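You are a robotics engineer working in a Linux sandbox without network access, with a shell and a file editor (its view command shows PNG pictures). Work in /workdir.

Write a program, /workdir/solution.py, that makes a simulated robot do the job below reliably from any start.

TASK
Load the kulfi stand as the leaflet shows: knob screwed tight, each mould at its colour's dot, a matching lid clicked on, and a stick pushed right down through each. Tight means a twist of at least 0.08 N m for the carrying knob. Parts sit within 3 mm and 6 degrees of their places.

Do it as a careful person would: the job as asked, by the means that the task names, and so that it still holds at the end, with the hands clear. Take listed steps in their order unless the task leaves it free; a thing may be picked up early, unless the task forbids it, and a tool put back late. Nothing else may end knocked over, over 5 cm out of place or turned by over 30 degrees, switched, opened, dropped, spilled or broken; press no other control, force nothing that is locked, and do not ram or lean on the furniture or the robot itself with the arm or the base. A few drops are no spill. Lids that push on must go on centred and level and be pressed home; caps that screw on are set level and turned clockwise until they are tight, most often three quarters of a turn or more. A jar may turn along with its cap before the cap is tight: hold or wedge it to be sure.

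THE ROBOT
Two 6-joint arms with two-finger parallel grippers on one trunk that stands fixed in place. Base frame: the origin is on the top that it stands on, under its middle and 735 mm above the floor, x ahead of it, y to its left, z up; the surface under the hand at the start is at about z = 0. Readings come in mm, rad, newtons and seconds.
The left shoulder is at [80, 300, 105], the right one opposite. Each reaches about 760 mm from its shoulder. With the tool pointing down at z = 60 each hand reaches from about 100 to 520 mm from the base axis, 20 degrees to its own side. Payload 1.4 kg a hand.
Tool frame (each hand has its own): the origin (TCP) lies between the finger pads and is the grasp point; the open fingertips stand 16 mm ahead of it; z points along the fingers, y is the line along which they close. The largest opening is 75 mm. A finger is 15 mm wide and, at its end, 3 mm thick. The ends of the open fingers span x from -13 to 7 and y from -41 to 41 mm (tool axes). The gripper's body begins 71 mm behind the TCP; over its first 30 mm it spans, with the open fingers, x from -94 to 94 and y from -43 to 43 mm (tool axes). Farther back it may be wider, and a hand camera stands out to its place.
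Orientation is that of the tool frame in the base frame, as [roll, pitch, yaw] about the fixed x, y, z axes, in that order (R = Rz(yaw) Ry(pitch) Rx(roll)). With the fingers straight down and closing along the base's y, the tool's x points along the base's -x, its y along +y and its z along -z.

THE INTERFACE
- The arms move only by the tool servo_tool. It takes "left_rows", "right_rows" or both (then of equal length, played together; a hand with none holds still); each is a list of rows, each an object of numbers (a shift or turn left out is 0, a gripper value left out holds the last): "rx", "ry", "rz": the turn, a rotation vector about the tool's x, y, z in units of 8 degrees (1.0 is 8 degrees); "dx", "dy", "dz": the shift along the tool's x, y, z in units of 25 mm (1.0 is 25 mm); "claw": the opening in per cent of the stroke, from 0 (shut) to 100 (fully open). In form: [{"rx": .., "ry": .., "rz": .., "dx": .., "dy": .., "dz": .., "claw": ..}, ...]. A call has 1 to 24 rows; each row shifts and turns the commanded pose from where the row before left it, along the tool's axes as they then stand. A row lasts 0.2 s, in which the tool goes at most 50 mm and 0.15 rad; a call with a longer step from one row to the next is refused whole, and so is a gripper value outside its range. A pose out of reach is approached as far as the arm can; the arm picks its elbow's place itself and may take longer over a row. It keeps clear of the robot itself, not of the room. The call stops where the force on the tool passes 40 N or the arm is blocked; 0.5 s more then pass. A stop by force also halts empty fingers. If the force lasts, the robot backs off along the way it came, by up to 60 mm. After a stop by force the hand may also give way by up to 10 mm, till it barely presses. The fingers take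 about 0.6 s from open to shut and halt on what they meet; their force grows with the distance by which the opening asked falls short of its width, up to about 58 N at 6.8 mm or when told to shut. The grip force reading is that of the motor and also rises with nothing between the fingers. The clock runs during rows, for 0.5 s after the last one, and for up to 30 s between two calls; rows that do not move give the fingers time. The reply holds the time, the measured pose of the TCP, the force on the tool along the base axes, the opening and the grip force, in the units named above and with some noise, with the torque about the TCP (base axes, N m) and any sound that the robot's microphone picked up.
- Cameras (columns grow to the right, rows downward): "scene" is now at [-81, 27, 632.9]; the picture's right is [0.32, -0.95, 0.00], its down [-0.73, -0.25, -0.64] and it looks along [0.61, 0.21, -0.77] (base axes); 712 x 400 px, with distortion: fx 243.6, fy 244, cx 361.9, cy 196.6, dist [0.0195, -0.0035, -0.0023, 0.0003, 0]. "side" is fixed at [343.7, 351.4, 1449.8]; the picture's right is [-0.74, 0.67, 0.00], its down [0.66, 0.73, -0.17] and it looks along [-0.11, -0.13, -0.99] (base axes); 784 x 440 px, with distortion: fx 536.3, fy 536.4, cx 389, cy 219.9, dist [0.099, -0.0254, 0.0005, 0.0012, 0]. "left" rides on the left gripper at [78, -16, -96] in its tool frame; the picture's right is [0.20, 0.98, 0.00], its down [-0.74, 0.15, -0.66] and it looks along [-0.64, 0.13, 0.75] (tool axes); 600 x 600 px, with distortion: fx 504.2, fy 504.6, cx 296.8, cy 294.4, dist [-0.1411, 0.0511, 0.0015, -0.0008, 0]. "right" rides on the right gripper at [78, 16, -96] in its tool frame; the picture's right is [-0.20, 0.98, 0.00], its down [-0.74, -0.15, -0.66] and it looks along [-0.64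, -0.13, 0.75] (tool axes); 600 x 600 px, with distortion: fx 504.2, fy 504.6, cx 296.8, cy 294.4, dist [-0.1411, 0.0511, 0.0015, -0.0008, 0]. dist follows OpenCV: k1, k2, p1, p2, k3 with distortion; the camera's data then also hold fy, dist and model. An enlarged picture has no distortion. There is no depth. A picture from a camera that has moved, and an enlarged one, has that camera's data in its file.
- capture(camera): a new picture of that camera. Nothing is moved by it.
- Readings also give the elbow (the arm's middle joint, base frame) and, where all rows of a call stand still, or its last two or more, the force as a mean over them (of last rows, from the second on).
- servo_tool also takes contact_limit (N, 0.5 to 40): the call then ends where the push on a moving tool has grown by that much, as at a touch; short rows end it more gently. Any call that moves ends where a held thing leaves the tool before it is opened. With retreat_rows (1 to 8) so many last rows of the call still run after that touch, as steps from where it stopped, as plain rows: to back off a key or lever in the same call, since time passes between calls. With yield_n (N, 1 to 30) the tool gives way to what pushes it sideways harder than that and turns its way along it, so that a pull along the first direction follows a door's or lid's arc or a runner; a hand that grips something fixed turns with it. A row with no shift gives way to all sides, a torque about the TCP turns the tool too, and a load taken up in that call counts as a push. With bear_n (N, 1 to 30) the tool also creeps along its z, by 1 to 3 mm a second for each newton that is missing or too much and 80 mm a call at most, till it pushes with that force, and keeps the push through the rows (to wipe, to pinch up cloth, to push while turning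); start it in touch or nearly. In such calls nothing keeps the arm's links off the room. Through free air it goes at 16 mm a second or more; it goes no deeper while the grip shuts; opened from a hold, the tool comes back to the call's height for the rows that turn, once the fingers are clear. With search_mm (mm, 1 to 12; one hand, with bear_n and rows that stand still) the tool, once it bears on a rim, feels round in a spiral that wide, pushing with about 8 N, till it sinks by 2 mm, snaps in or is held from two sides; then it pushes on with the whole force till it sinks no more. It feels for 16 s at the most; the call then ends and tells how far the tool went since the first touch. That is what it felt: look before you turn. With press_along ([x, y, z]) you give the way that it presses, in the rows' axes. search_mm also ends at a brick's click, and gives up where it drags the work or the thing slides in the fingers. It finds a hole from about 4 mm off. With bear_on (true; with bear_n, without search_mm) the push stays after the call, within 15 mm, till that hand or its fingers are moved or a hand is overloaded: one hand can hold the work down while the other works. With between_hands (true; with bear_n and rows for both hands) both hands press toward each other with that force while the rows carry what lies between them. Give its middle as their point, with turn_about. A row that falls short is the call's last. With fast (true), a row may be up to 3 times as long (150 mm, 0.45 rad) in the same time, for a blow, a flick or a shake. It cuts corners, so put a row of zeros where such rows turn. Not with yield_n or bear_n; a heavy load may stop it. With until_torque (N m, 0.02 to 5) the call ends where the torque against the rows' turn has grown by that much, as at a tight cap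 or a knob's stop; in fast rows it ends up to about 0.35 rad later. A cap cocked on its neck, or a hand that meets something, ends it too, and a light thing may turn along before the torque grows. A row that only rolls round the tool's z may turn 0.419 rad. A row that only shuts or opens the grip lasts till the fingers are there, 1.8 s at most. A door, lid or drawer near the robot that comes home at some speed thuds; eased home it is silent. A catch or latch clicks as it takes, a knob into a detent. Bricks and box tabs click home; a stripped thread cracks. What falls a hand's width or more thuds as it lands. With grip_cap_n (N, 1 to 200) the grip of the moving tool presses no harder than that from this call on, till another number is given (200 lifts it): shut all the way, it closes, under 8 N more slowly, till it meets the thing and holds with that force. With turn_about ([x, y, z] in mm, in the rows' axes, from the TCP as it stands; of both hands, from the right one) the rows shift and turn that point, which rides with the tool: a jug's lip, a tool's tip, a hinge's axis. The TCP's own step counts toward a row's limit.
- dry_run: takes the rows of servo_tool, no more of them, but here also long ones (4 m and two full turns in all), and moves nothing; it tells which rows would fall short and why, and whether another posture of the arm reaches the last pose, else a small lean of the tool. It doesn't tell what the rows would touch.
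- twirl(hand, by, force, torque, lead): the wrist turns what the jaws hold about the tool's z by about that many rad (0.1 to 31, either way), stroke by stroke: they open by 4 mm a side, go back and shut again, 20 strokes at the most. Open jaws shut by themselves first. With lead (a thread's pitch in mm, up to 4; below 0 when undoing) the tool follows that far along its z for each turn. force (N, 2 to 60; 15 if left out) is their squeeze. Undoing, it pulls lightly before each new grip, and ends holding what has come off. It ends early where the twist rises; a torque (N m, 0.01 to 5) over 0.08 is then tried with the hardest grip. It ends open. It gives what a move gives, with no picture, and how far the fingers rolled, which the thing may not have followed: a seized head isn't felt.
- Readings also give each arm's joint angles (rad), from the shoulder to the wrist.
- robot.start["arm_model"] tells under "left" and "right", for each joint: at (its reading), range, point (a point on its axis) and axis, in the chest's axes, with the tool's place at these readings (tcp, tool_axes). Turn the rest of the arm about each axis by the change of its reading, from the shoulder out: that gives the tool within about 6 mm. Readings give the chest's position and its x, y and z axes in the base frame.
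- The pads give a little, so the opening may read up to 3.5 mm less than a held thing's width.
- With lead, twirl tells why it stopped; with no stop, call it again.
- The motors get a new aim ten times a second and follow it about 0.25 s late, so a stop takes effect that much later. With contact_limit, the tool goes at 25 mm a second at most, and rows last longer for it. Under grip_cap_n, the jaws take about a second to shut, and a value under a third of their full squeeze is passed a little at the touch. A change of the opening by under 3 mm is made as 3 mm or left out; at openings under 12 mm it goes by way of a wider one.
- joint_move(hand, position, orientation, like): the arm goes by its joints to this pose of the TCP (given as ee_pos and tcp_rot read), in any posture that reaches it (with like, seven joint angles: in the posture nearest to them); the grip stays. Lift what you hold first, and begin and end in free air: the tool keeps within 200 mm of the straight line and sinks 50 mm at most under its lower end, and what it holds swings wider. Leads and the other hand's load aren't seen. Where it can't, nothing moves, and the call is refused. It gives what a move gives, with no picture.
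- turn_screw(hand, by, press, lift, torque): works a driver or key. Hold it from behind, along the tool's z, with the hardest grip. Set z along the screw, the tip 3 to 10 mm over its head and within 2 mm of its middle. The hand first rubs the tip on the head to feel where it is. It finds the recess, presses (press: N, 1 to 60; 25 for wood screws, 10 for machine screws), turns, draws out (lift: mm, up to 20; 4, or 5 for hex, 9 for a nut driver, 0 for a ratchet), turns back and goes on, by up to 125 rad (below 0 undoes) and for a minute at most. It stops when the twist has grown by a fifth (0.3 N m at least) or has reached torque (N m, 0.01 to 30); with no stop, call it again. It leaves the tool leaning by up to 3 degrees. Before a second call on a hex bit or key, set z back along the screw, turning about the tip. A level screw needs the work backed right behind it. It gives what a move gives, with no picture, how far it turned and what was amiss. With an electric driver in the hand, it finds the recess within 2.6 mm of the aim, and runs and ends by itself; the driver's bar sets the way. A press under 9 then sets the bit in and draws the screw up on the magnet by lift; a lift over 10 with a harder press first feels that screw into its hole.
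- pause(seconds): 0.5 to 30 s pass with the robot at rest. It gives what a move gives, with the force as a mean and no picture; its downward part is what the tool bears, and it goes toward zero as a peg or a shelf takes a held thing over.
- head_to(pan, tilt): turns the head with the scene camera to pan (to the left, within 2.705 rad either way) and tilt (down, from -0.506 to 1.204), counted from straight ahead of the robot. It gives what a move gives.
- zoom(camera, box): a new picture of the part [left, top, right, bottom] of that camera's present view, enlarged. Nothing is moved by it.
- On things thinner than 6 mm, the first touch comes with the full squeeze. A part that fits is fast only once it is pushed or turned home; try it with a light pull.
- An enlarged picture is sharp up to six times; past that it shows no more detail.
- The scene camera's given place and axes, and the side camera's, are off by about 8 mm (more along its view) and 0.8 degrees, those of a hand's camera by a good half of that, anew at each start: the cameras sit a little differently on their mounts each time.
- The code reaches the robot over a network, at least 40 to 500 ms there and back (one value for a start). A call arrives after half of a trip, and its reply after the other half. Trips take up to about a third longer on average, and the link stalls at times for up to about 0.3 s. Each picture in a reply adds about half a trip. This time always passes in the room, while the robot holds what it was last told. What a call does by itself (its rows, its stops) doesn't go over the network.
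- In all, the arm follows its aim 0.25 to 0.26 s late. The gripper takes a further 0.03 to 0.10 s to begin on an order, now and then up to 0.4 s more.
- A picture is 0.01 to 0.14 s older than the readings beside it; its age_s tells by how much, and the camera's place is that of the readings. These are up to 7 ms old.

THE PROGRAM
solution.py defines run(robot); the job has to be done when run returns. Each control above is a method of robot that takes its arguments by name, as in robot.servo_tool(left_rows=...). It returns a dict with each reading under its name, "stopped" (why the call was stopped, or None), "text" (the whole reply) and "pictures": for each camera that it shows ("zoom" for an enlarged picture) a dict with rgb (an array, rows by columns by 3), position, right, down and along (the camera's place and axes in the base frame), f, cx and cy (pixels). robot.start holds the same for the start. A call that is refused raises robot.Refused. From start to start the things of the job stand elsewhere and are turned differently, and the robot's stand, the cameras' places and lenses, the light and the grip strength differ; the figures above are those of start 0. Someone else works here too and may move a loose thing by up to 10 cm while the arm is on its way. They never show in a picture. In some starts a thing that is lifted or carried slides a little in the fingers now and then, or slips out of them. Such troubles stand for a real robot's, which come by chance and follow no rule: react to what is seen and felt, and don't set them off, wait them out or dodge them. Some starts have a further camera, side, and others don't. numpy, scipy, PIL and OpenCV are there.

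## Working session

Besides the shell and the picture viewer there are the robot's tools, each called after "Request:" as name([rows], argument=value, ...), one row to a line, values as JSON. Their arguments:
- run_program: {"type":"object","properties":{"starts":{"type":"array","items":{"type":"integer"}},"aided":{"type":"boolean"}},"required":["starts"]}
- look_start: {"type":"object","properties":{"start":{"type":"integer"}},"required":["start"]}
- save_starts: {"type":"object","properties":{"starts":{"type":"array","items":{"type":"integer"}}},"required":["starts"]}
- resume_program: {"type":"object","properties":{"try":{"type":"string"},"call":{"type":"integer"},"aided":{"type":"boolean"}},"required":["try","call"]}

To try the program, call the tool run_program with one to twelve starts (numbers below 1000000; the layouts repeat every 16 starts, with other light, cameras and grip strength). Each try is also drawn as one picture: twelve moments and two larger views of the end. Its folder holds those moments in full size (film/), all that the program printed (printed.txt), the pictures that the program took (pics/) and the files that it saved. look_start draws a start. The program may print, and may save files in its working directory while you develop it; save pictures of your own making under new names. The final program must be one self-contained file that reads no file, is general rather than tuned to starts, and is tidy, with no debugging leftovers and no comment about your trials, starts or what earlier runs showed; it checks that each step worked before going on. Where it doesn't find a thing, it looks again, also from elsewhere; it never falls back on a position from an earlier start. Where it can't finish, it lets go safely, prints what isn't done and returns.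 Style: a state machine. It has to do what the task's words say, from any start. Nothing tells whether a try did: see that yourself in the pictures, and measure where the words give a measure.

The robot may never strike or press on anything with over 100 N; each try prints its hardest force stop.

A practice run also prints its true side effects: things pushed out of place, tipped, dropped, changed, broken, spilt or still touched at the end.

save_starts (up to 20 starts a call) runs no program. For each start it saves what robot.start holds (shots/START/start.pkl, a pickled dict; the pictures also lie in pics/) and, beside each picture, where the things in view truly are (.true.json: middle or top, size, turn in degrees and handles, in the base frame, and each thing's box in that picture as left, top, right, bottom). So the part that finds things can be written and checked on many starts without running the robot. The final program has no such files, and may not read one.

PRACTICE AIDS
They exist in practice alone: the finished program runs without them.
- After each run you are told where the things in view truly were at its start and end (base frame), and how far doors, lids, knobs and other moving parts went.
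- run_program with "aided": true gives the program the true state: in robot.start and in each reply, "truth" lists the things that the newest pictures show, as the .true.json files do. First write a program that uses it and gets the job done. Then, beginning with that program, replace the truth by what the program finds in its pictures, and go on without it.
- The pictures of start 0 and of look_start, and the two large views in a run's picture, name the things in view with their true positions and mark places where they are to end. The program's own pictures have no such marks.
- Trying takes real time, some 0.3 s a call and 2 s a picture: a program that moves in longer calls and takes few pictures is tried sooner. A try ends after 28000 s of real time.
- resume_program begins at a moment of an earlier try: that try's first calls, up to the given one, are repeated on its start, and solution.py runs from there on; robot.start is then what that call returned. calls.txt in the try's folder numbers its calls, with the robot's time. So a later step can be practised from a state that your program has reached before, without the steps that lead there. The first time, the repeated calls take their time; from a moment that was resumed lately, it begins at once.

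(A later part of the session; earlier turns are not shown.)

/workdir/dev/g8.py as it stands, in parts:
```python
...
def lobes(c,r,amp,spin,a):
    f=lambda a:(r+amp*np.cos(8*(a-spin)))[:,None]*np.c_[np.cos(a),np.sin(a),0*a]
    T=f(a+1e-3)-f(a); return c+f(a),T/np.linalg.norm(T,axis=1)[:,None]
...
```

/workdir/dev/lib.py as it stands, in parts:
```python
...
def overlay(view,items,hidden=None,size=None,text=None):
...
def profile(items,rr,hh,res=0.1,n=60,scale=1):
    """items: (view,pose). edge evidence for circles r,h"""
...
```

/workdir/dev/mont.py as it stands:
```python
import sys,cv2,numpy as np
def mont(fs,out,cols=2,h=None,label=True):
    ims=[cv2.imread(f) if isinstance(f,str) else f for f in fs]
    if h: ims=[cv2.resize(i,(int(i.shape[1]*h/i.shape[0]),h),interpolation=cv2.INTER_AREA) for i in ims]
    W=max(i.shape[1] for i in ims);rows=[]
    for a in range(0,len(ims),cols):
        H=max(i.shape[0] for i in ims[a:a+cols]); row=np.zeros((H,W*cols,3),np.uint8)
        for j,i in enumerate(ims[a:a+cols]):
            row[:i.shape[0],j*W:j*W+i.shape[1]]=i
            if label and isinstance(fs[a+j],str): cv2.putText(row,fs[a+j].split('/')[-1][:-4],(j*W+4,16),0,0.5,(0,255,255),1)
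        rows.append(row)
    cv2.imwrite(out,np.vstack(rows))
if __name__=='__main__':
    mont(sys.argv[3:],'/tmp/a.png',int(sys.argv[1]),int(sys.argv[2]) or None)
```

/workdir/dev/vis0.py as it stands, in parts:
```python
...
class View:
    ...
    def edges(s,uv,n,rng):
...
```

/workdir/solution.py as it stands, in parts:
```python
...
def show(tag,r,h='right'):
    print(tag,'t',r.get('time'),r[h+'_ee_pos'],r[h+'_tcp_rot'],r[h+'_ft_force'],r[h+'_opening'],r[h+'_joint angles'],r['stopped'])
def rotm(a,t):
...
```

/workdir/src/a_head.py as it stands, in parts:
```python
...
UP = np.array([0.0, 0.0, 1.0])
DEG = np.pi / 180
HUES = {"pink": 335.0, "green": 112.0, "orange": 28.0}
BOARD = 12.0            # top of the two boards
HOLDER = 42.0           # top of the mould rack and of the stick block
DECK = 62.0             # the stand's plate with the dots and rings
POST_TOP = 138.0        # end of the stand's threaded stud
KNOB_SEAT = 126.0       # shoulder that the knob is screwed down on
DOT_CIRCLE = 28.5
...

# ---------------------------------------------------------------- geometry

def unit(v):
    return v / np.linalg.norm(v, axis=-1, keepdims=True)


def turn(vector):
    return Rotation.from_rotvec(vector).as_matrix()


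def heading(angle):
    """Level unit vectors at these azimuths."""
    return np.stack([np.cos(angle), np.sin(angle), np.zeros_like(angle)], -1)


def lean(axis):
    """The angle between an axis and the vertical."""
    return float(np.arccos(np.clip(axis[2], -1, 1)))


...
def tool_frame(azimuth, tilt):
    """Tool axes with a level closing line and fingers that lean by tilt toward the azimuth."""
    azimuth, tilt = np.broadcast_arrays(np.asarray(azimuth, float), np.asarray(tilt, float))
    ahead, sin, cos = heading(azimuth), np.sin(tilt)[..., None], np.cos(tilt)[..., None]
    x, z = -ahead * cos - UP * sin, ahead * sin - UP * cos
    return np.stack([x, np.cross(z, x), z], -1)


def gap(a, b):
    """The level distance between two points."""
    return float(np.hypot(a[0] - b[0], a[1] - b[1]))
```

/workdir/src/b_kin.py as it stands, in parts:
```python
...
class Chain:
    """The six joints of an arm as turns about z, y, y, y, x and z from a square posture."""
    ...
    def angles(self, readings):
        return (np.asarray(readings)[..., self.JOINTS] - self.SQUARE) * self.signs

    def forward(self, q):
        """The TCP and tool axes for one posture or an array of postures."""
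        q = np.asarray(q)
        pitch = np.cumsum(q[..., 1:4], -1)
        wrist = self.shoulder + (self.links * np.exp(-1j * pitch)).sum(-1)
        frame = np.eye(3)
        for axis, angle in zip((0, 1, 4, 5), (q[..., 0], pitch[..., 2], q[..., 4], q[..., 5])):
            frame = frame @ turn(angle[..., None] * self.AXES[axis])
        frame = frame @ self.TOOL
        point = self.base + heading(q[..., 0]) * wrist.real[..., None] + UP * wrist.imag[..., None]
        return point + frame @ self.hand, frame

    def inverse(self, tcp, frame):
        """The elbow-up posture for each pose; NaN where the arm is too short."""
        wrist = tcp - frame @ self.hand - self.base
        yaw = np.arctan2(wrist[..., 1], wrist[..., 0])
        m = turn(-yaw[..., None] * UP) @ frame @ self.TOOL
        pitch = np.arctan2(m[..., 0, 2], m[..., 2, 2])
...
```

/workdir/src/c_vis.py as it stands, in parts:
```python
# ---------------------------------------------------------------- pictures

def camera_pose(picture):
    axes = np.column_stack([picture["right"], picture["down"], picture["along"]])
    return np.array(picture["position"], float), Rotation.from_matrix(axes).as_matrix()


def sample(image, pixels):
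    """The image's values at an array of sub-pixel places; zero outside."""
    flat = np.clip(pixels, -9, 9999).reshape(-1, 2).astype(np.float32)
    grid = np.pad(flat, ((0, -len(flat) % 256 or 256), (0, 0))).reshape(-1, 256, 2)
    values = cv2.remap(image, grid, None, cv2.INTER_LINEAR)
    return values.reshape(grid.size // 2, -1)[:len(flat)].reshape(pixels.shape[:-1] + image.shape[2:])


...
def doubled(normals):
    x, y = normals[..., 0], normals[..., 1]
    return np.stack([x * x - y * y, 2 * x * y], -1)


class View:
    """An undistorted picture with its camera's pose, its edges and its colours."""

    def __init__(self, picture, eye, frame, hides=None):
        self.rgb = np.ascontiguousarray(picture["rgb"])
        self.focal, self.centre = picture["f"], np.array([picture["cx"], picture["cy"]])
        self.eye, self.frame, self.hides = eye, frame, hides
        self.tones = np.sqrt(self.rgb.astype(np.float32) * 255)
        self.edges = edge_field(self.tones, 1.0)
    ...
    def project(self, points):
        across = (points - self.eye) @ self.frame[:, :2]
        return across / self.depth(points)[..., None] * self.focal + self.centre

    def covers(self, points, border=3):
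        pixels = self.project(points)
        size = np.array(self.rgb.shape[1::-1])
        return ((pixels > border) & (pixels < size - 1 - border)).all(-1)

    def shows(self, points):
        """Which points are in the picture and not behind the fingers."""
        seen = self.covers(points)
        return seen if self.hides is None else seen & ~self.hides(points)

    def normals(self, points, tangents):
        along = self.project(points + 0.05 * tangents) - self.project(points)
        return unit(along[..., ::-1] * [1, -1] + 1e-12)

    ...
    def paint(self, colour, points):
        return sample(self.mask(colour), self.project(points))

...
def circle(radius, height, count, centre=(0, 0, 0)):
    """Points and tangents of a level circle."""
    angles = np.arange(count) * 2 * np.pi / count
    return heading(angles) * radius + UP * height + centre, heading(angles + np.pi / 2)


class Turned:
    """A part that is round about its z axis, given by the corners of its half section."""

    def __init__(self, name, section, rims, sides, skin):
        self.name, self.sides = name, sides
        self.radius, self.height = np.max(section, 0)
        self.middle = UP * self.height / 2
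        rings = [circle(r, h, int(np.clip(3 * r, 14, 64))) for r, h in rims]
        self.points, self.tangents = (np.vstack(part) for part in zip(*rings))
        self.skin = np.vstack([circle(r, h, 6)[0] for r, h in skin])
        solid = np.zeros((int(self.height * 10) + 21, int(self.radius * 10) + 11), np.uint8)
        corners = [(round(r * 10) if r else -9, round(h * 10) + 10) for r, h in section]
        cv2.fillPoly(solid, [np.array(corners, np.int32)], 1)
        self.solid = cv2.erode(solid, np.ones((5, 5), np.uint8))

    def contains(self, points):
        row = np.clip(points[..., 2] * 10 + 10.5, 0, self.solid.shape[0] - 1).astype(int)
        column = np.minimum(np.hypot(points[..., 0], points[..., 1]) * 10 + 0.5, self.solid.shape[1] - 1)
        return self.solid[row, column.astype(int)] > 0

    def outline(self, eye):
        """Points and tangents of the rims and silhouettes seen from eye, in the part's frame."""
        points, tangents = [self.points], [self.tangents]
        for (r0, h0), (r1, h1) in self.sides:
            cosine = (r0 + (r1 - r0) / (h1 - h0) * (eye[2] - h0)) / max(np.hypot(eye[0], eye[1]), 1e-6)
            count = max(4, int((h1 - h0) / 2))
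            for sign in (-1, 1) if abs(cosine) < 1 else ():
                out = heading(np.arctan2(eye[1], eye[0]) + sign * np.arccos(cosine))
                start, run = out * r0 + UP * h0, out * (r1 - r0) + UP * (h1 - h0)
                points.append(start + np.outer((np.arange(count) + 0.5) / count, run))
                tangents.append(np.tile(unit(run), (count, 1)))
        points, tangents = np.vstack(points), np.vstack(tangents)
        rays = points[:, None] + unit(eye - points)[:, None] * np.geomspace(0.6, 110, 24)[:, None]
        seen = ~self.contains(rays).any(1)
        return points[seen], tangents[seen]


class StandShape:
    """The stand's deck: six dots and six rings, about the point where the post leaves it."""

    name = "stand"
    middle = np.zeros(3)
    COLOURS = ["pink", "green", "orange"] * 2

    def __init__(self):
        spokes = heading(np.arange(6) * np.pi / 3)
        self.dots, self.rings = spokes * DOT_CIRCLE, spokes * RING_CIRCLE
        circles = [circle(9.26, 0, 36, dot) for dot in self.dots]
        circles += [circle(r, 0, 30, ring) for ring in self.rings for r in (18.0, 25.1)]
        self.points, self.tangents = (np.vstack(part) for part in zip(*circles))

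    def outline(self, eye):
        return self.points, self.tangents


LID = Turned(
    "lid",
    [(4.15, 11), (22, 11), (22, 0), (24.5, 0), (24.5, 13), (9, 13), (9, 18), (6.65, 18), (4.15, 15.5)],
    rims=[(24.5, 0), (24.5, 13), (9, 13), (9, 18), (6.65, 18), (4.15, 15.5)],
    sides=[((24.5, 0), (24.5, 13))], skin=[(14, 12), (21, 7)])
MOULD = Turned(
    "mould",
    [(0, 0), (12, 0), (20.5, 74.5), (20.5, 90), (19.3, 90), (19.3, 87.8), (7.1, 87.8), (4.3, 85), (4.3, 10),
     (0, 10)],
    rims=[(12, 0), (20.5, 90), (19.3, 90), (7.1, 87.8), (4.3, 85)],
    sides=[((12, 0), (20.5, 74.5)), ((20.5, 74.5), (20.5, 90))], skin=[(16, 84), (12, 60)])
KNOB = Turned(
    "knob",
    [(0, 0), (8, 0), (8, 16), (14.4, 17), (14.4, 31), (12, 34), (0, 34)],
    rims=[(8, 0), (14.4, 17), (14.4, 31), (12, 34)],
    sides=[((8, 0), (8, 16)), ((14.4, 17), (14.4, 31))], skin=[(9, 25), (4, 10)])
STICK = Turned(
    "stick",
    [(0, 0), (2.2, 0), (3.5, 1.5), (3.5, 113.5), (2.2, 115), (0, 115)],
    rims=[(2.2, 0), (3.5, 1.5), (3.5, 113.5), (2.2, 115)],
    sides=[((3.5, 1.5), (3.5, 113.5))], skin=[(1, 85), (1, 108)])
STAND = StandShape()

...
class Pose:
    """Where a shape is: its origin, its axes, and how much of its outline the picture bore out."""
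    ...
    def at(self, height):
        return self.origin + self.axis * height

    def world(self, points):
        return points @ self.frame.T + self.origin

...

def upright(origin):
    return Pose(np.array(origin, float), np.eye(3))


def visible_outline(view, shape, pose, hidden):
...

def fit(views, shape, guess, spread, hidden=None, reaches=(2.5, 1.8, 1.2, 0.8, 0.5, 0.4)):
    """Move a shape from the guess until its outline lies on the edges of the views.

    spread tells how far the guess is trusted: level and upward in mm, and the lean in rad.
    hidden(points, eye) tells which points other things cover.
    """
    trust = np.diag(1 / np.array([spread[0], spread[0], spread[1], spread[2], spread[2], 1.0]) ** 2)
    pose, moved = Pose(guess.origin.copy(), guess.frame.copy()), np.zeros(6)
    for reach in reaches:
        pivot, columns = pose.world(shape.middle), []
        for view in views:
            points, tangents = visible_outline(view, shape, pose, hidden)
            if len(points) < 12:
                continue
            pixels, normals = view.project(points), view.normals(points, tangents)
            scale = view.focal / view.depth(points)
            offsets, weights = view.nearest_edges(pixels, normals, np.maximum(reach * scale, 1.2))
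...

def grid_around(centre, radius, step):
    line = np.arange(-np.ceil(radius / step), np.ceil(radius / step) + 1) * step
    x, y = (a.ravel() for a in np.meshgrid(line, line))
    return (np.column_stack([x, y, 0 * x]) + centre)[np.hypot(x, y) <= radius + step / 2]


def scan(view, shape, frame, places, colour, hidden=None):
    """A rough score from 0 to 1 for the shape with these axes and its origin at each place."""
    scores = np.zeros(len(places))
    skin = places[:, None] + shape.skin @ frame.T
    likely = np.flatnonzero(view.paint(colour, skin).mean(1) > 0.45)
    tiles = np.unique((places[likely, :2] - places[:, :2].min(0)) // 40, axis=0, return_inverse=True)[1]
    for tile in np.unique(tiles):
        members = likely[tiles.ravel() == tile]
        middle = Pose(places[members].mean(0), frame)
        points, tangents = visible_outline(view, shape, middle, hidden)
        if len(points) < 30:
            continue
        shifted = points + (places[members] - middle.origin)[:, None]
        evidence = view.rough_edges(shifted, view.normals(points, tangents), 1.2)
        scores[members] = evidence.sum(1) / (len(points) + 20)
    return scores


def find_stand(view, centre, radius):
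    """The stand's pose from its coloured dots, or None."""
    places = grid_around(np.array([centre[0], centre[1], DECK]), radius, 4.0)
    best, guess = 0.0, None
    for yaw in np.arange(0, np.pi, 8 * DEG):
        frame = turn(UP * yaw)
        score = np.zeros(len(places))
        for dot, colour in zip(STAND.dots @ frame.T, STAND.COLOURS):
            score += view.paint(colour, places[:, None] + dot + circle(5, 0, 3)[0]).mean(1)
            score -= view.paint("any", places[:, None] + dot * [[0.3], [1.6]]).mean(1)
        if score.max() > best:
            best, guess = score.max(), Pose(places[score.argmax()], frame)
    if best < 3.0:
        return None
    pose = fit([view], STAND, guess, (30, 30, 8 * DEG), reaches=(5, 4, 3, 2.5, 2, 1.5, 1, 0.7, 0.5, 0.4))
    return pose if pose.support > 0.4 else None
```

View /tmp/a.png

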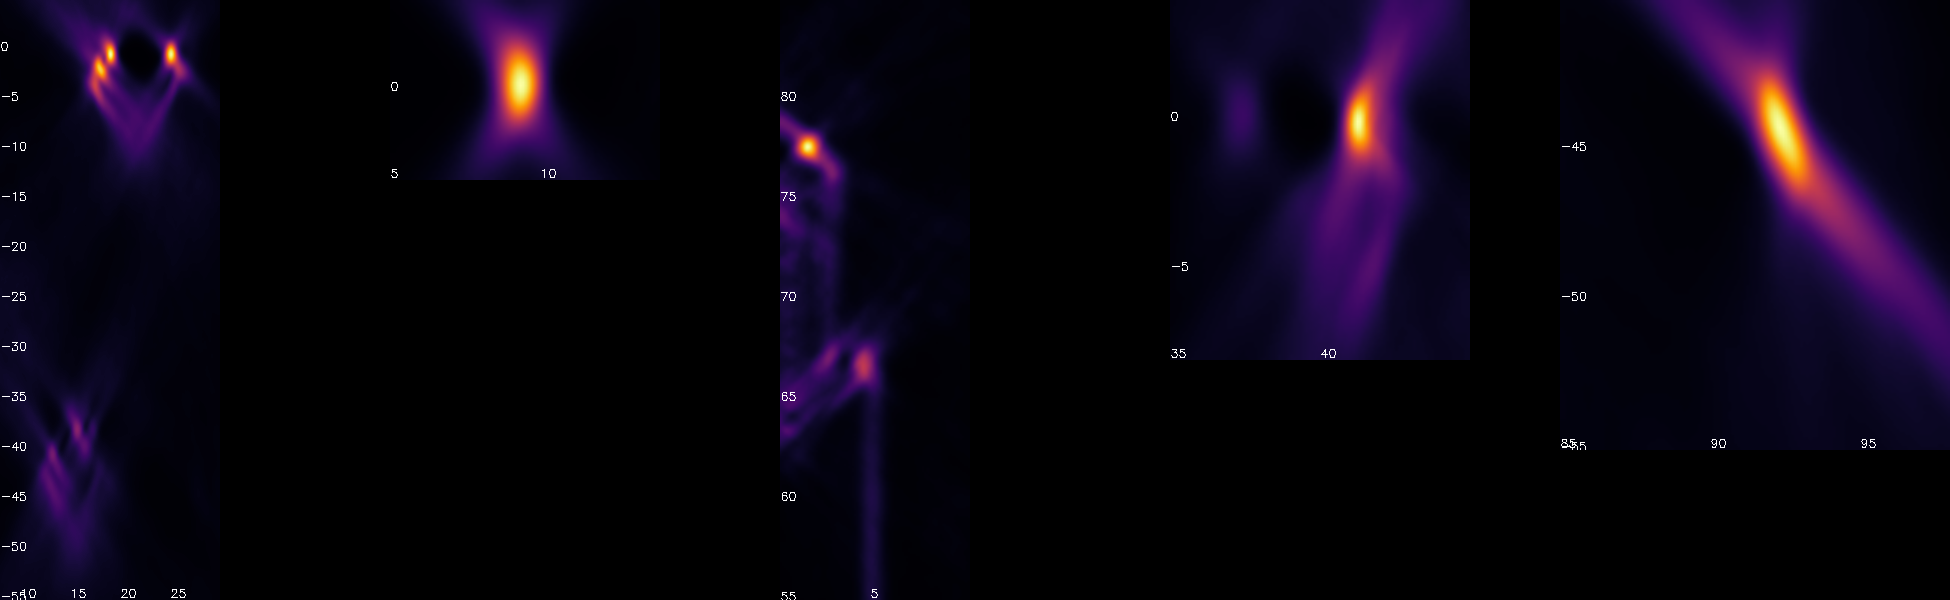

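```bash
cd /workdir; python3 - <<'E'
s=open('src/c_vis.py').read()
s=s.replace("""        circles = [circle(9.26, 0, 36, dot) for dot in self.dots]
        circles += [circle(r, 0, 30, ring) for ring in self.rings for r in (18.0, 25.1)]
""","""        circles = [circle(9.3, 0, 36, dot) for dot in self.dots]
        circles += [circle(r, -0.5, 30, ring) for ring in self.rings for r in (19.0, 25.1)]
        circles += [circle(41.2, 0, 36), circle(92.3, -44.3, 48), circle(1.8, 77.6, 12)]
""")
s=s.replace('''class View:''','''FINGER_Z = [-70, -50, -37, -20, 0, 18]
FINGER_BACK, FINGER_FRONT = [-94, -94, -60, -30, -13, -3], [10, 10, 10, 8, 7, 5]
FINGER_THICK = [35, 33, 25, 12, 4.5, 3]


def behind_fingers(points, eye, opening):
    """Which points the fingers hide from eye, all in the tool frame."""
    z = np.arange(-70.0, 21, 3)
    share = (z - eye[2]) / np.maximum(points[..., 2:] - eye[2], 1e-6)
    x = eye[0] + share * (points[..., :1] - eye[0])
    y = np.abs(eye[1] + share * (points[..., 1:2] - eye[1])) - opening / 2
    inside = ((x > np.interp(z, FINGER_Z, FINGER_BACK) - 2) & (x < np.interp(z, FINGER_Z, FINGER_FRONT) + 2)
              & ((y > 0) | (z < -69)) & (y < np.interp(z, FINGER_Z, FINGER_THICK) + 2))
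    return (inside & (share < 0.97)).any(-1)


class View:''')
open('src/c_vis.py','w').write(s)
E
cat > dev/t3.py <<'E'
exec(open('/workdir/dev/lib.py').read())
def hv(e):
    h=e['hand']; p=np.array(e['read'][h+'_ee_pos']); R=Rotation.from_euler('xyz',e['read'][h+'_tcp_rot']).as_matrix(); eye,fr=camera_pose(e['pic'])
    return View(e['pic'],eye,fr,lambda P: behind_fingers((P-p)@R,(eye-p)@R,75))
def seek(v,shape,c,cols,rad=22,zs=(-8,-4,0,4,8)):
    best=None
    for dz in zs:
        G=grid_around(np.array(c)+[0,0,dz],rad,2.5)
        for col in cols:
            sc=scan(v,shape,np.eye(3),G,col)
            if best is None or sc.max()>best[0]: best=(sc.max(),G[sc.argmax()])
    if best[0]<0.1: return None
    return fit([v],shape,upright(best[1]),(10,10,5*DEG))
D=pickle.load(open('/workdir/runs/006_start9/data.pkl','rb')); T=D['start']['truth']
S={'knob':(KNOB,['black'],17),'stick':(STICK,['wood'],57.5),'lid':(LID,['any'],9),'mould':(MOULD,['any'],45)}
I={k:[] for k in S}; ims=[]
cs={'knob':[t for t in T if 'knob' in t['name']][0]['centre'],'stick':[t for t in T if 'stick' in t['name']][0]['centre'],
 'lid':min((t['centre'] for t in T if 'lid' in t['name'] and t['tilt']==0),key=lambda c:c[1]),'mould':min([t['centre'] for t in T if 'rose' in t['name']],key=lambda c:c[0])}
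for e in D['log']:
    if e['tag'] in S:
        sh,cols,h=S[e['tag']]; v=hv(e); t=time.time(); po=seek(v,sh,np.array(cs[e['tag']])-[0,0,h],cols)
        if po is None: print(e['tag'],'none'); continue
        print(e['tag'],po.at(h)-cs[e['tag']],round(lean(po.axis)/DEG,1),round(po.support,2),round(time.time()-t,2)); I[e['tag']].append((v,po)); ims.append(overlay(v,[(sh,po)]))
for s in (2,7):
    D=pickle.load(open(f'/workdir/runs/005_start{s}/data.pkl','rb')); T=D['start']['truth']
    for e in [e for e in D['log'] if e['hand']=='left'][1::4]:
        v=hv(e); it=[]
        for t in T:
            k='lid' if 'lid' in t['name'] else 'mould' if 'kulfi' in t['name'] else None
            if not k or not v.covers(np.array(t['centre'])+[0,0,S[k][2]],60): continue
            po=seek(v,S[k][0],np.array(t['centre'])-[0,0,S[k][2]],['any'],zs=(-5,0,5))
            if po and po.support>0.45: I[k].append((v,po)); it.append((S[k][0],po))
        if s==2 and len(ims)<15: ims.append(overlay(v,it))
mont(ims,'/tmp/a.png',5,420)
print({k:len(v) for k,v in I.items()})
pickle.dump({k:[(dict(rgb=v.rgb,f=v.focal,cx=v.centre[0],cy=v.centre[1]),v.eye,v.frame,p.origin,p.frame) for v,p in L] for k,L in I.items()},open('/workdir/dev/t3.pkl','wb'))
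ims=[profile(I['lid'],(2,27),(-3,21),scale=2),profile(I['mould'],(2,24),(70,93),scale=2)]
mont(ims,'/tmp/b.png',2)
E
python3 dev/t3.py
```

```text
knob [-6.7   4.58  1.75] 1.7 0.55 0.03
knob [-6.58  6.18  3.7 ] 2.8 0.43 0.03
stick [1.17 7.58 2.48] 2.0 0.71 0.05
stick [ 6.47  4.17 10.71] 7.3 0.72 0.05
lid [ 1.9  -0.64 -4.91] 0.9 0.94 0.05
lid [ 4.44 -3.36 -3.64] 1.4 0.91 0.06
lid [ 5.19 -3.81 -1.96] 1.5 0.92 0.06
mould [-0.68  2.96 -3.64] 0.6 0.79 0.08
mould [ 1.15  2.43 -2.58] 0.4 0.75 0.08
mould [ 4.19  4.04 -5.13] 3.1 0.5 0.08
{'knob': 2, 'stick': 2, 'lid': 16, 'mould': 17}
[(4.1, 15.5, 1.0), (24.5, 13.0, 0.89), (6.6, 18.1, 0.8), (2.7, 12.8, 0.68), (9.0, 18.0, 0.65), (7.8, 16.0, 0.52), (9.1, 13.0, 0.48)]
[(4.4, 85.1, 1.0), (20.4, 90.0, 0.83), (19.3, 89.9, 0.8), (19.2, 87.9, 0.72), (7.1, 88.1, 0.69), (3.1, 82.4, 0.54), (21.2, 85.6, 0.51)]
```

View /tmp/a.png

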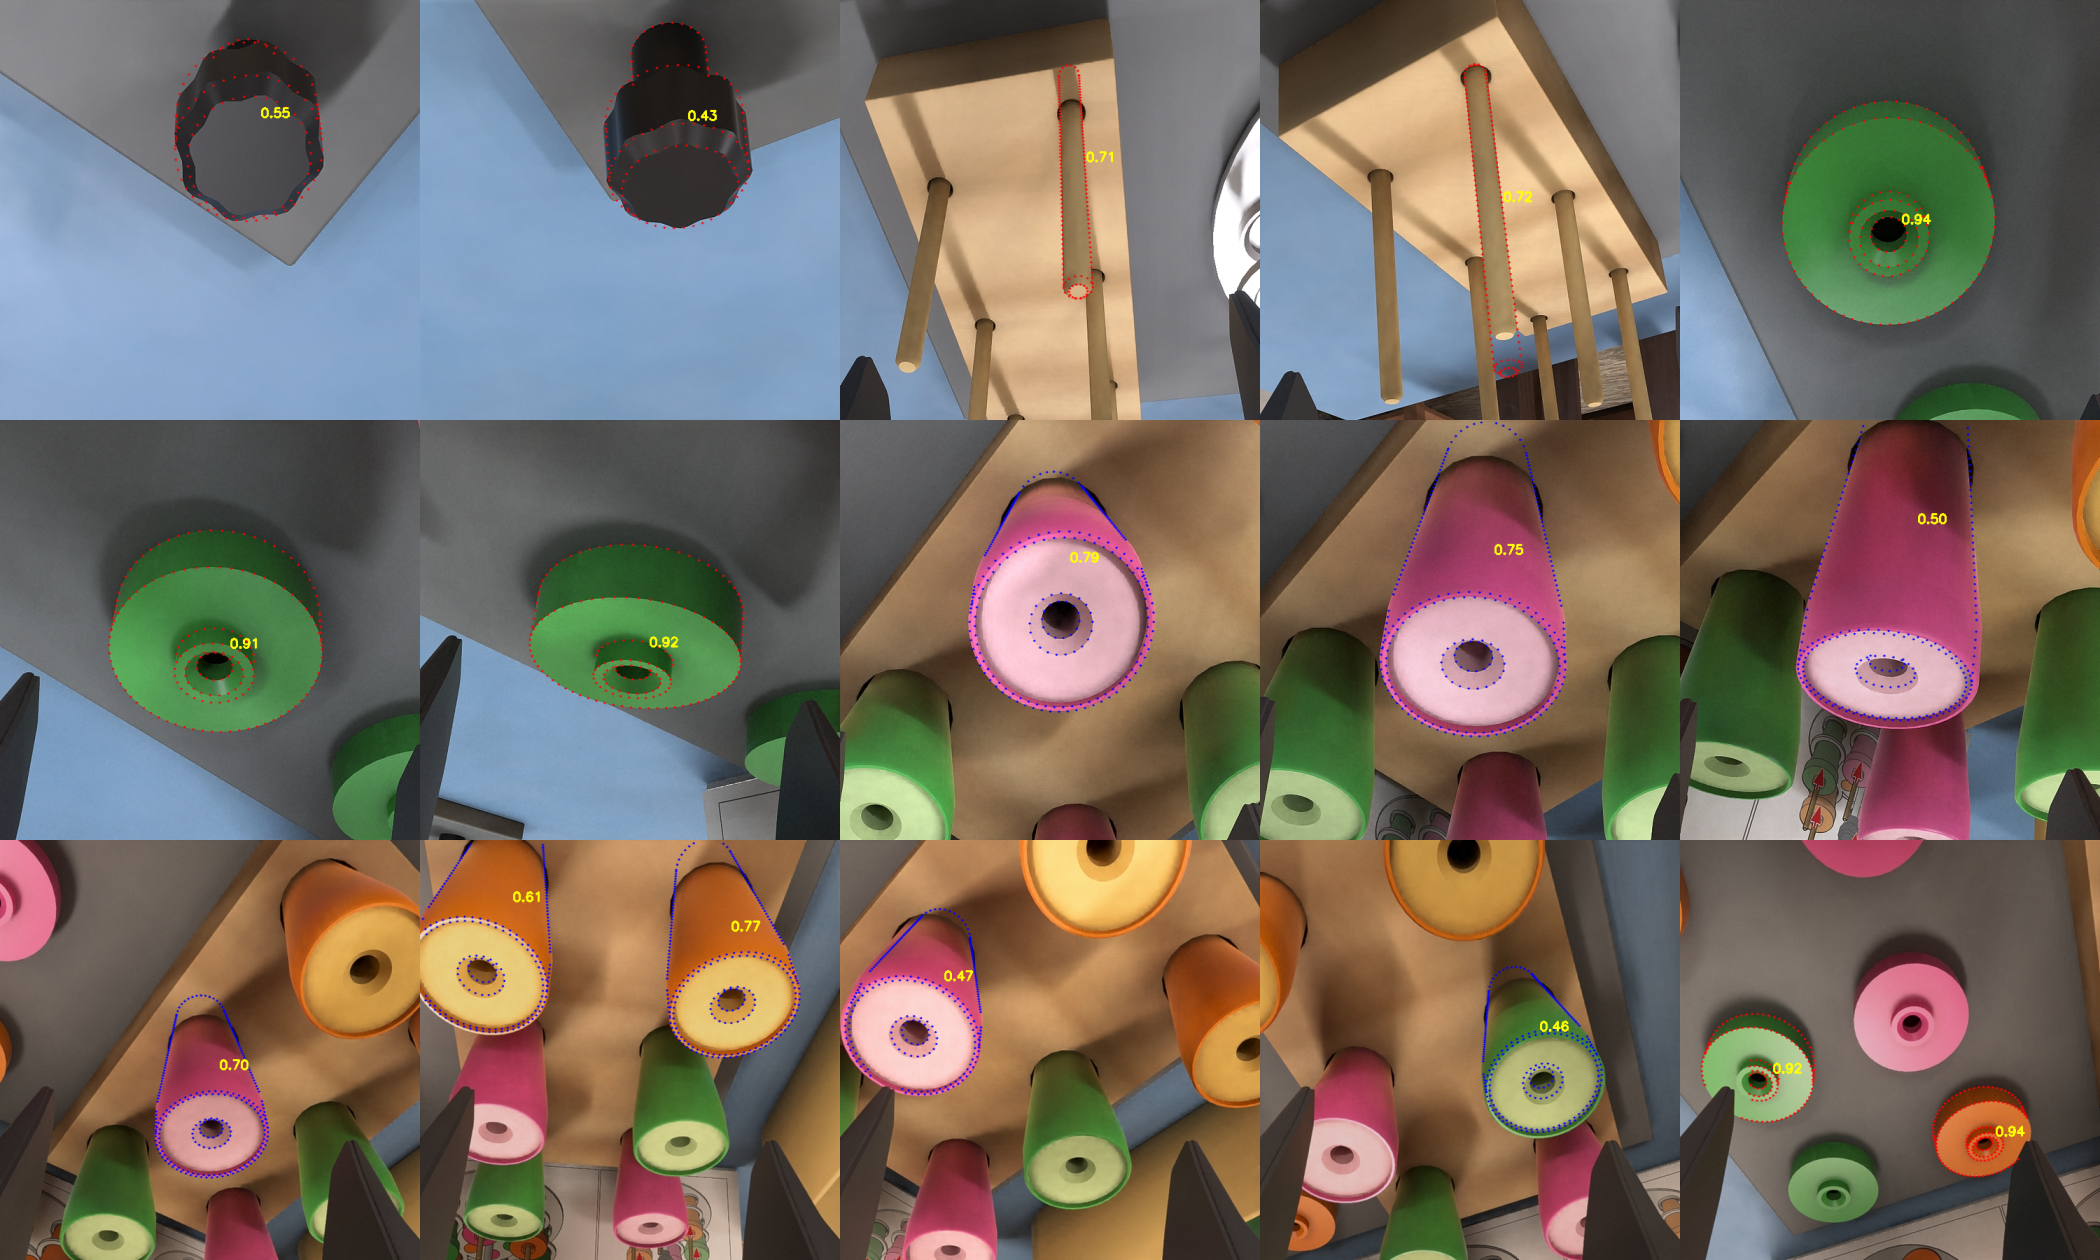

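```bash
cd /workdir; cat > dev/t4.py <<'E'
exec(open('/workdir/dev/lib.py').read())
D=pickle.load(open('/workdir/dev/t3.pkl','rb'))
I={k:[(View(p,e,f),Pose(o,R)) for p,e,f,o,R in L] for k,L in D.items()}
class K:
    name='knob'; middle=UP*17
    def __init__(s,x):
        s.x=x
    def outline(s,eye):
        r0,a,rt,at,h1,h2,rs=s.x
        al=np.arange(96)*2*np.pi/96; P=[];T=[]
        def lob(r,a,h,al): return heading(al)*(r+a*np.cos(8*al))[:,None]+UP*h
        out=heading(al)@unit((eye-UP*25)*[1,1,0])
        for r,aa,h,m in ((rt,at,34,out>-2),(r0,a,h2,out>-2),(r0,a,h1,out>0.25)):
            P.append(lob(r,aa,h,al)[m]);T.append(unit(lob(r,aa,h,al+1e-3)-lob(r,aa,h,al))[m])
        p,t=circle(rs,0,40); m=(unit(p)@unit(eye*[1,1,0]))>0.1; P.append(p[m]);T.append(t[m])
        b=np.arctan2(eye[1],eye[0])
        for sg in (-1,1):
            o=heading(b+sg*np.arccos(rs/np.hypot(*eye[:2])))*rs; P.append(o+np.outer(np.linspace(0.5,12,12),UP));T.append(np.tile(UP,(12,1)))
        P=np.vstack(P);T=np.vstack(T)
        rays=P[:,None]+unit(eye-P)[:,None]*np.geomspace(0.6,60,30)[:,None]; rr=np.hypot(rays[...,0],rays[...,1]); z=rays[...,2]
        lim=r0+a*np.cos(8*np.arctan2(rays[...,1],rays[...,0]))-0.25-np.maximum(z-h2,0)*(r0-rt)/(34-h2)
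        seen=~((rr<lim)&(z>h1)&(z<33.8)).any(1)
        return P[seen],T[seen]
x=np.array([14.3,0.7,12.2,0.6,17,31,8.]); poses=[]
for v,p in I['knob']:
    poses.append(max((fit([v],K(x),Pose(p.origin,p.frame@turn(UP*a*DEG)),(5,5,3*DEG)) for a in range(0,45,9)),key=lambda p:p.support))
def score(x,ps):
    s=0
    for (v,_),p in zip(I['knob'],ps):
        P,T=visible_outline(v,K(x),p,None); e=(sample(v.edges,v.project(P))*doubled(v.normals(P,T))).sum(-1); s+=np.mean(np.maximum(e,0)/(abs(e)+8))
    return s
for it in range(8):
    for i in range(len(x)):
        c=[x+np.eye(len(x))[i]*d for d in np.arange(-1.5,1.51,0.1)]; x=max(c,key=lambda y:score(y,poses))
    poses=[fit([v],K(x),p,(5,5,3*DEG),reaches=(1,.6,.4,.4)) for (v,_),p in zip(I['knob'],poses)]
    print(x,[round(p.support,2) for p in poses],round(score(x,poses),3))
print([(p.origin,lean(p.axis)/DEG) for p in poses])
ims=[overlay(v,[(K(x),p)]) for (v,_),p in zip(I['knob'],poses)]
ims=[np.clip(255*(i/255.)**0.6,0,255).astype(np.uint8)[:400,200:] for i in ims]
v,p=I['stick'][0]; ims.append(overlay(v,[(STICK,p)])[100:500,150:550])
mont(ims,'/tmp/a.png',3,600)
E
python3 dev/t4.py
```

```text
[14.3  0.8 12.1  0.6 17.2 30.2  8. ] [0.76, 0.81] 1.296
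[14.4  0.7 11.9  0.6 17.4 30.2  8. ] [0.78, 0.87] 1.352
[14.4  0.7 11.8  0.6 17.4 30.2  8.1] [0.78, 0.88] 1.363
[14.4  0.7 11.7  0.6 17.4 30.4  8.1] [0.97, 0.88] 1.489
[14.4  0.7 11.6  0.5 17.5 30.6  8.1] [0.99, 0.93] 1.563
[14.4  0.7 11.6  0.5 17.6 30.7  8.1] [1.0, 0.94] 1.579
[14.4  0.7 11.6  0.5 17.7 30.8  8.1] [1.0, 0.94] 1.587
[14.4  0.7 11.5  0.5 17.8 30.8  8.1] [1.0, 0.94] 1.595
[(array([366.17, -63.94,  11.57]), 2.4399006748431464), (array([365.82, -62.87,  15.43]), 2.8284985531486604)]
```

View /tmp/a.png

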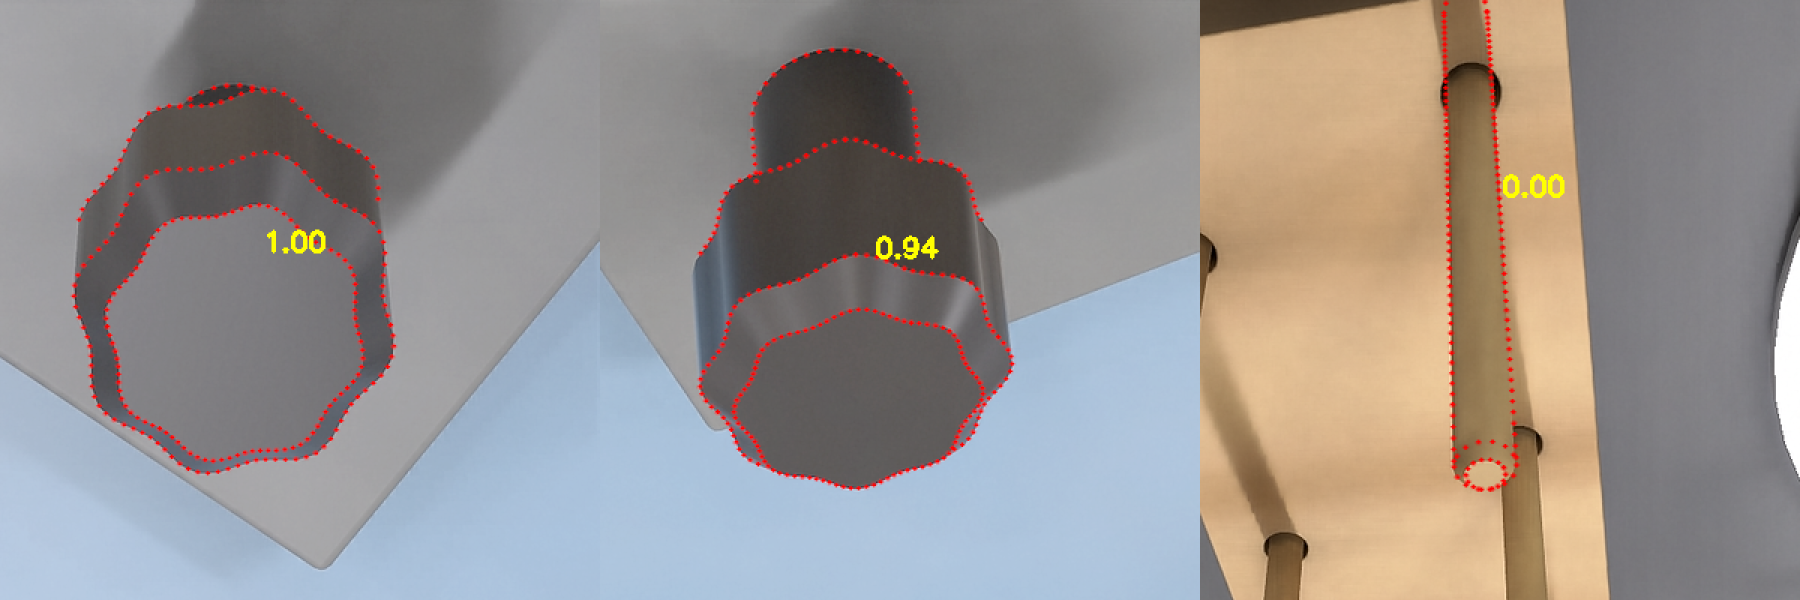

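```bash
cd /workdir; python3 - <<'E'
s=open('src/c_vis.py').read()
a=s.index('class Turned:'); b=s.index('class StandShape:')
s=s[:a]+'''class Turned:
    """A part that is round about its z axis, given by the corners of its half section.

    rims are the corners that show as edges, sides the slopes that show as silhouettes,
    and skin two circles that have the part's colour.
    """

    spins = (0.0,)

    def __init__(self, name, colour, section, rims, sides, skin):
        self.name, self.colour, self.sides = name, colour, sides
        self.radius, self.height = np.max(section, 0)
        self.middle = UP * self.height / 2
        rings = [circle(r, h, int(np.clip(4 * r, 16, 64))) for r, h in rims]
        points, tangents = (np.vstack(part) for part in zip(*rings))
        self.points = points * self.bulge(points)
        ahead = points + 0.01 * tangents
        self.tangents = unit(ahead * self.bulge(ahead) - self.points)
        self.skin = np.vstack([circle(r, h, 6)[0] for r, h in skin])
        self.hull = np.vstack([circle(r, h, 4 + int(r / 2))[0] for (r0, h0), (r1, h1) in sides
                               for r, h in np.linspace((r0, h0), (r1, h1), 2 + int((h1 - h0) / 12))])
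        solid = np.zeros((int(self.height * 10) + 21, int(self.radius * 10) + 11), np.uint8)
        corners = [(round(r * 10) if r else -9, round(h * 10) + 10) for r, h in section]
        cv2.fillPoly(solid, [np.array(corners, np.int32)], 1)
        self.solid = cv2.erode(solid, np.ones((5, 5), np.uint8))

    def bulge(self, points):
        """The factors by which the real surface lies out from the round one."""
        return 1.0

    def contains(self, points):
        points = points / self.bulge(points)
        row = np.clip(points[..., 2] * 10 + 10.5, 0, self.solid.shape[0] - 1).astype(int)
        column = np.minimum(np.hypot(points[..., 0], points[..., 1]) * 10 + 0.5, self.solid.shape[1] - 1)
        return self.solid[row, column.astype(int)] > 0

    def outline(self, eye):
        """Points and tangents of the rims and silhouettes seen from eye, in the part's frame."""
        points, tangents = [self.points], [self.tangents]
        for (r0, h0), (r1, h1) in self.sides:
            cosine = (r0 + (r1 - r0) / (h1 - h0) * (eye[2] - h0)) / max(np.hypot(eye[0], eye[1]), 1e-6)
            count = max(4, int((h1 - h0) / 2))
            for sign in (-1, 1) if abs(cosine) < 1 else ():
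                out = heading(np.arctan2(eye[1], eye[0]) + sign * np.arccos(cosine))
                start, run = out * r0 + UP * h0, out * (r1 - r0) + UP * (h1 - h0)
                line = start + np.outer((np.arange(count) + 0.5) / count, run)
                points.append(line * self.bulge(line))
                tangents.append(np.tile(unit(run), (count, 1)))
        points, tangents = np.vstack(points), np.vstack(tangents)
        rays = points[:, None] + unit(eye - points)[:, None] * np.geomspace(0.6, 110, 24)[:, None]
        seen = ~self.contains(rays).any(1)
        return points[seen], tangents[seen]


class Lobed(Turned):
    """The knob, whose head has eight lobes."""

    spins = (0.0, 15 * DEG, 30 * DEG)

    def bulge(self, points):
        wave = np.cos(8 * np.arctan2(points[..., 1:2], points[..., :1])) * (points[..., 2:] > 17.5)
        return 1 + wave * [0.049, 0.049, 0]


'''+s[b:]
a=s.index('LID = Turned('); b=s.index('STAND = StandShape()')
s=s[:a]+'''LID = Turned(
    "lid", "any",
    [(4.15, 11), (22, 11), (22, 0), (24.5, 0), (24.5, 13), (9, 13), (9, 18), (6.6, 18), (4.15, 15.5)],
    rims=[(24.5, 0), (24.5, 13), (9, 13), (9, 18), (6.6, 18), (4.15, 15.5)],
    sides=[((24.5, 0), (24.5, 13))], skin=[(14, 12), (21, 7)])
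MOULD = Turned(
    "mould", "any",
    [(0, 0), (12, 0), (20.5, 74.5), (20.5, 90), (19.3, 90), (19.3, 88), (7.1, 88), (4.35, 85.1),
     (4.35, 10), (0, 10)],
    rims=[(12, 0), (20.5, 90), (19.3, 90), (19.2, 88), (7.1, 88), (4.35, 85.1)],
    sides=[((12, 0), (20.5, 74.5)), ((20.5, 74.5), (20.5, 90))], skin=[(16, 84), (12, 60)])
KNOB = Lobed(
    "knob", "black",
    [(0, 0), (8, 0), (8, 18), (14.35, 18), (14.35, 31), (11.45, 34), (0, 34)],
    rims=[(8, 0), (14.35, 18), (14.35, 31), (11.45, 34)],
    sides=[((8, 0), (8, 17)), ((14.35, 18), (14.35, 31))], skin=[(9, 25), (4, 10)])
STICK = Turned(
    "stick", "wood",
    [(0, 0), (2.2, 0), (3.5, 2.5), (3.5, 112.5), (2.2, 115), (0, 115)],
    rims=[(2.2, 0), (3.5, 2.5), (2.2, 115)],
    sides=[((3.5, 2.5), (3.5, 112.5))], skin=[(1, 92), (1, 110)])
'''+s[b:]
s=s.replace('''def grid_around(''','''def best_fit(view, shape, guess, spread, hidden=None):
    """A fit that starts afresh from places near by while it may have caught neighbouring edges."""
    starts = [Pose(guess.origin, guess.frame @ turn(UP * spin)) for spin in shape.spins]
    best = max((fit([view], shape, start, spread, hidden) for start in starts), key=lambda p: p.support)
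    outward = best.origin - view.eye
    for nudge in (view.frame[:, 1] * 1.4, outward * 0.04, view.frame[:, 0] * 1.4):
        for origin in (best.origin + nudge, best.origin - nudge):
            if 0.25 < best.support < 0.85:
                other = fit([view], shape, guess, spread, hidden, (1.2, 0.8, 0.6, 0.4), Pose(origin, best.frame))
                best = max(best, other, key=lambda p: p.support)
    return best


def grid_around(''')
s=s.replace("reaches=(2.5, 1.8, 1.2, 0.8, 0.5, 0.4)):","reaches=(2.5, 1.8, 1.2, 0.8, 0.5, 0.4), start=None):")
s=s.replace("""    pose, moved = Pose(guess.origin.copy(), guess.frame.copy()), np.zeros(6)
""","""    pose = start or guess
    moved = np.r_[pose.world(shape.middle) - guess.world(shape.middle), np.cross(guess.axis, pose.axis)]
""")
s=s.replace('''def scan(view, shape, frame, places, colour, hidden=None):''','''def scan(view, shape, frame, places, hidden=None):''')
s=s.replace('''    skin = places[:, None] + shape.skin @ frame.T
    likely = np.flatnonzero(view.paint(colour, skin).mean(1) > 0.45)
''','''    skin = shape.skin @ frame.T
    likely = np.flatnonzero(view.paint(shape.colour, places[:, None] + skin[::5]).max(1) > 0.3)
    likely = likely[view.paint(shape.colour, places[likely, None] + skin).mean(1) > 0.4]
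''')
s=s.replace('''    return values.reshape(grid.size // 2, -1)[:len(flat)]''','''    return values.reshape(grid.size // 2, -1)[:len(flat)]''')
s=s.replace("if best < 3.0:","if best < 2.2:")
s=s.replace('''    def world(self, points):''','''    def raised(self, height):
        return Pose(self.origin + UP * height, self.frame)

    def world(self, points):''')
s=s.replace('''def upright(origin):''','''def carried(hold, tcp, frame):
    """The pose of a part that lies at hold in a tool with this pose."""
    return Pose(tcp + frame @ hold.origin, frame @ hold.frame, hold.support)


def upright(origin):''')
open('src/c_vis.py','w').write(s)
s=open('src/a_head.py').read()
s=s.replace("POST_TOP = 138.0 ","POST_TOP = 139.6 ").replace("KNOB_SEAT = 126.0 ","KNOB_SEAT = 128.6 ")
s=s.replace('''

# ---------------------------------------------------------------- geometry''','''

class Trouble(Exception):
    """A step did not work; the job goes on after a fresh look."""


# ---------------------------------------------------------------- geometry''')
s=s.replace('''def gap(a, b):''','''def angle_between(a, b):
    """The angle of the rotation between two sets of axes."""
    return np.arccos(np.clip(((a * b).sum((-2, -1)) - 1) / 2, -1, 1))


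def gap(a, b):''')
open('src/a_head.py','w').write(s)
s=open('src/b_kin.py').read()
s=s.replace('''        pitch = np.cumsum(q[..., 1:4], -1)
        wrist = self.shoulder + (self.links * np.exp(-1j * pitch)).sum(-1)
        frame = np.eye(3)
        for axis, angle in zip((0, 1, 4, 5), (q[..., 0], pitch[..., 2], q[..., 4], q[..., 5])):
            frame = frame @ turn(angle[..., None] * self.AXES[axis])
        frame = frame @ self.TOOL
        point = self.base + heading(q[..., 0]) * wrist.real[..., None] + UP * wrist.imag[..., None]
        return point + frame @ self.hand, frame
''','''        frame = np.eye(3)
        for axis, angle in zip((0, 1, 4, 5), (q[..., 0], q[..., 1:4].sum(-1), q[..., 4], q[..., 5])):
            frame = frame @ turn(angle[..., None] * self.AXES[axis])
        frame = frame @ self.TOOL
        return self.joints(q)[..., 3, :] + frame @ self.hand, frame

    def joints(self, q):
        """Shoulder, elbow, the wrist's two joints, and the far end of the wrist's motor."""
        links = np.r_[self.links, 55.0] * np.exp(-1j * np.cumsum(q[..., 1:4], -1)[..., [0, 1, 2, 2]])
        plane = self.shoulder + np.cumsum(np.concatenate([0 * links[..., :1], links], -1), -1)
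        return self.base + heading(q[..., :1]) * plane.real[..., None] + UP * plane.imag[..., None]
''')
open('src/b_kin.py','w').write(s)
E
cat > src/d_room.py <<'E'
# ---------------------------------------------------------------- the room

@dataclass(eq=False)
class Part:
    shape: Turned
    colour: str
    pose: Pose
    ring: int = None        # the ring that it stands in or over
    done: bool = False      # fitted and checked
    lost: bool = False      # not where it was last seen

    def __str__(self):
        return f"{self.colour} {self.shape.name}" if self.colour in HUES else self.shape.name


class Room:
    """What is known of the table: the stand, the parts, and what else the hands must keep off."""

    CELL = 2.0
    CORNER = np.array([0.0, -560.0])

    def __init__(self):
        self.stand = None
        self.parts = []
        self.holders = []       # (low corner, high corner) of the rack and the stick block
        self.leaflet = None     # x of its foot, y of its near end
        self.basket = np.inf    # y of its near rim
        self.bare = np.zeros((280, 610), bool)

    def all(self, shape):
        return [part for part in self.parts if part.shape is shape]

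    def in_ring(self, shape, ring):
        return next((part for part in self.all(shape) if part.ring == ring), None)

    def cells(self):
        x, y = np.indices(self.bare.shape) * self.CELL + self.CORNER[:, None, None]
        return np.dstack([x, y, 0 * x])

    def note_table(self, view):
        """Mark where the view shows the bare table top."""
        cells = self.cells()
        blue = (view.paint("table", cells) > 0.9) & (sample(view.saturation, view.project(cells)) > 0.22)
        self.bare |= cv2.erode(blue.astype(np.uint8), np.ones((3, 3), np.uint8)) > 0

    def floor(self, points):
        """The height of the table or board under the points."""
        index = np.clip(np.rint((points[..., :2] - self.CORNER) / self.CELL), 0, np.array(self.bare.shape) - 1)
        return np.where(self.bare[tuple(np.moveaxis(index.astype(int), -1, 0))], 0.0, BOARD)

    def note_fixtures(self):
        """Place the holders round their parts, the leaflet behind them and the basket beside them."""
        self.holders = []
        for shape, rim in ((MOULD, [38, 40, 0]), (STICK, [26, 26, 0])):
            feet = [p.pose.origin * [1, 1, 0] for p in self.all(shape) if lean(p.pose.axis) < 10 * DEG]
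            if feet:
                self.holders.append((np.min(feet, 0) - rim, np.max(feet, 0) + rim + UP * HOLDER))
                if shape is MOULD and len(feet) > 3:
                    self.basket = np.max(feet, 0)[1] + 70
        places = np.array([p.pose.origin for p in self.all(MOULD) + self.all(LID)] + [self.stand.origin])
        self.leaflet = places[:, 0].max() + 35, self.stand.origin[1] + 270

    def cylinders(self, ignore):
        """(pose, radius, height) of everything round."""
        found = [(p.pose, p.shape.radius + 0.5, p.shape.height) for p in self.parts
                 if p not in ignore and not p.lost]
        if STAND not in ignore:
            foot = upright(self.stand.origin * [1, 1, 0])
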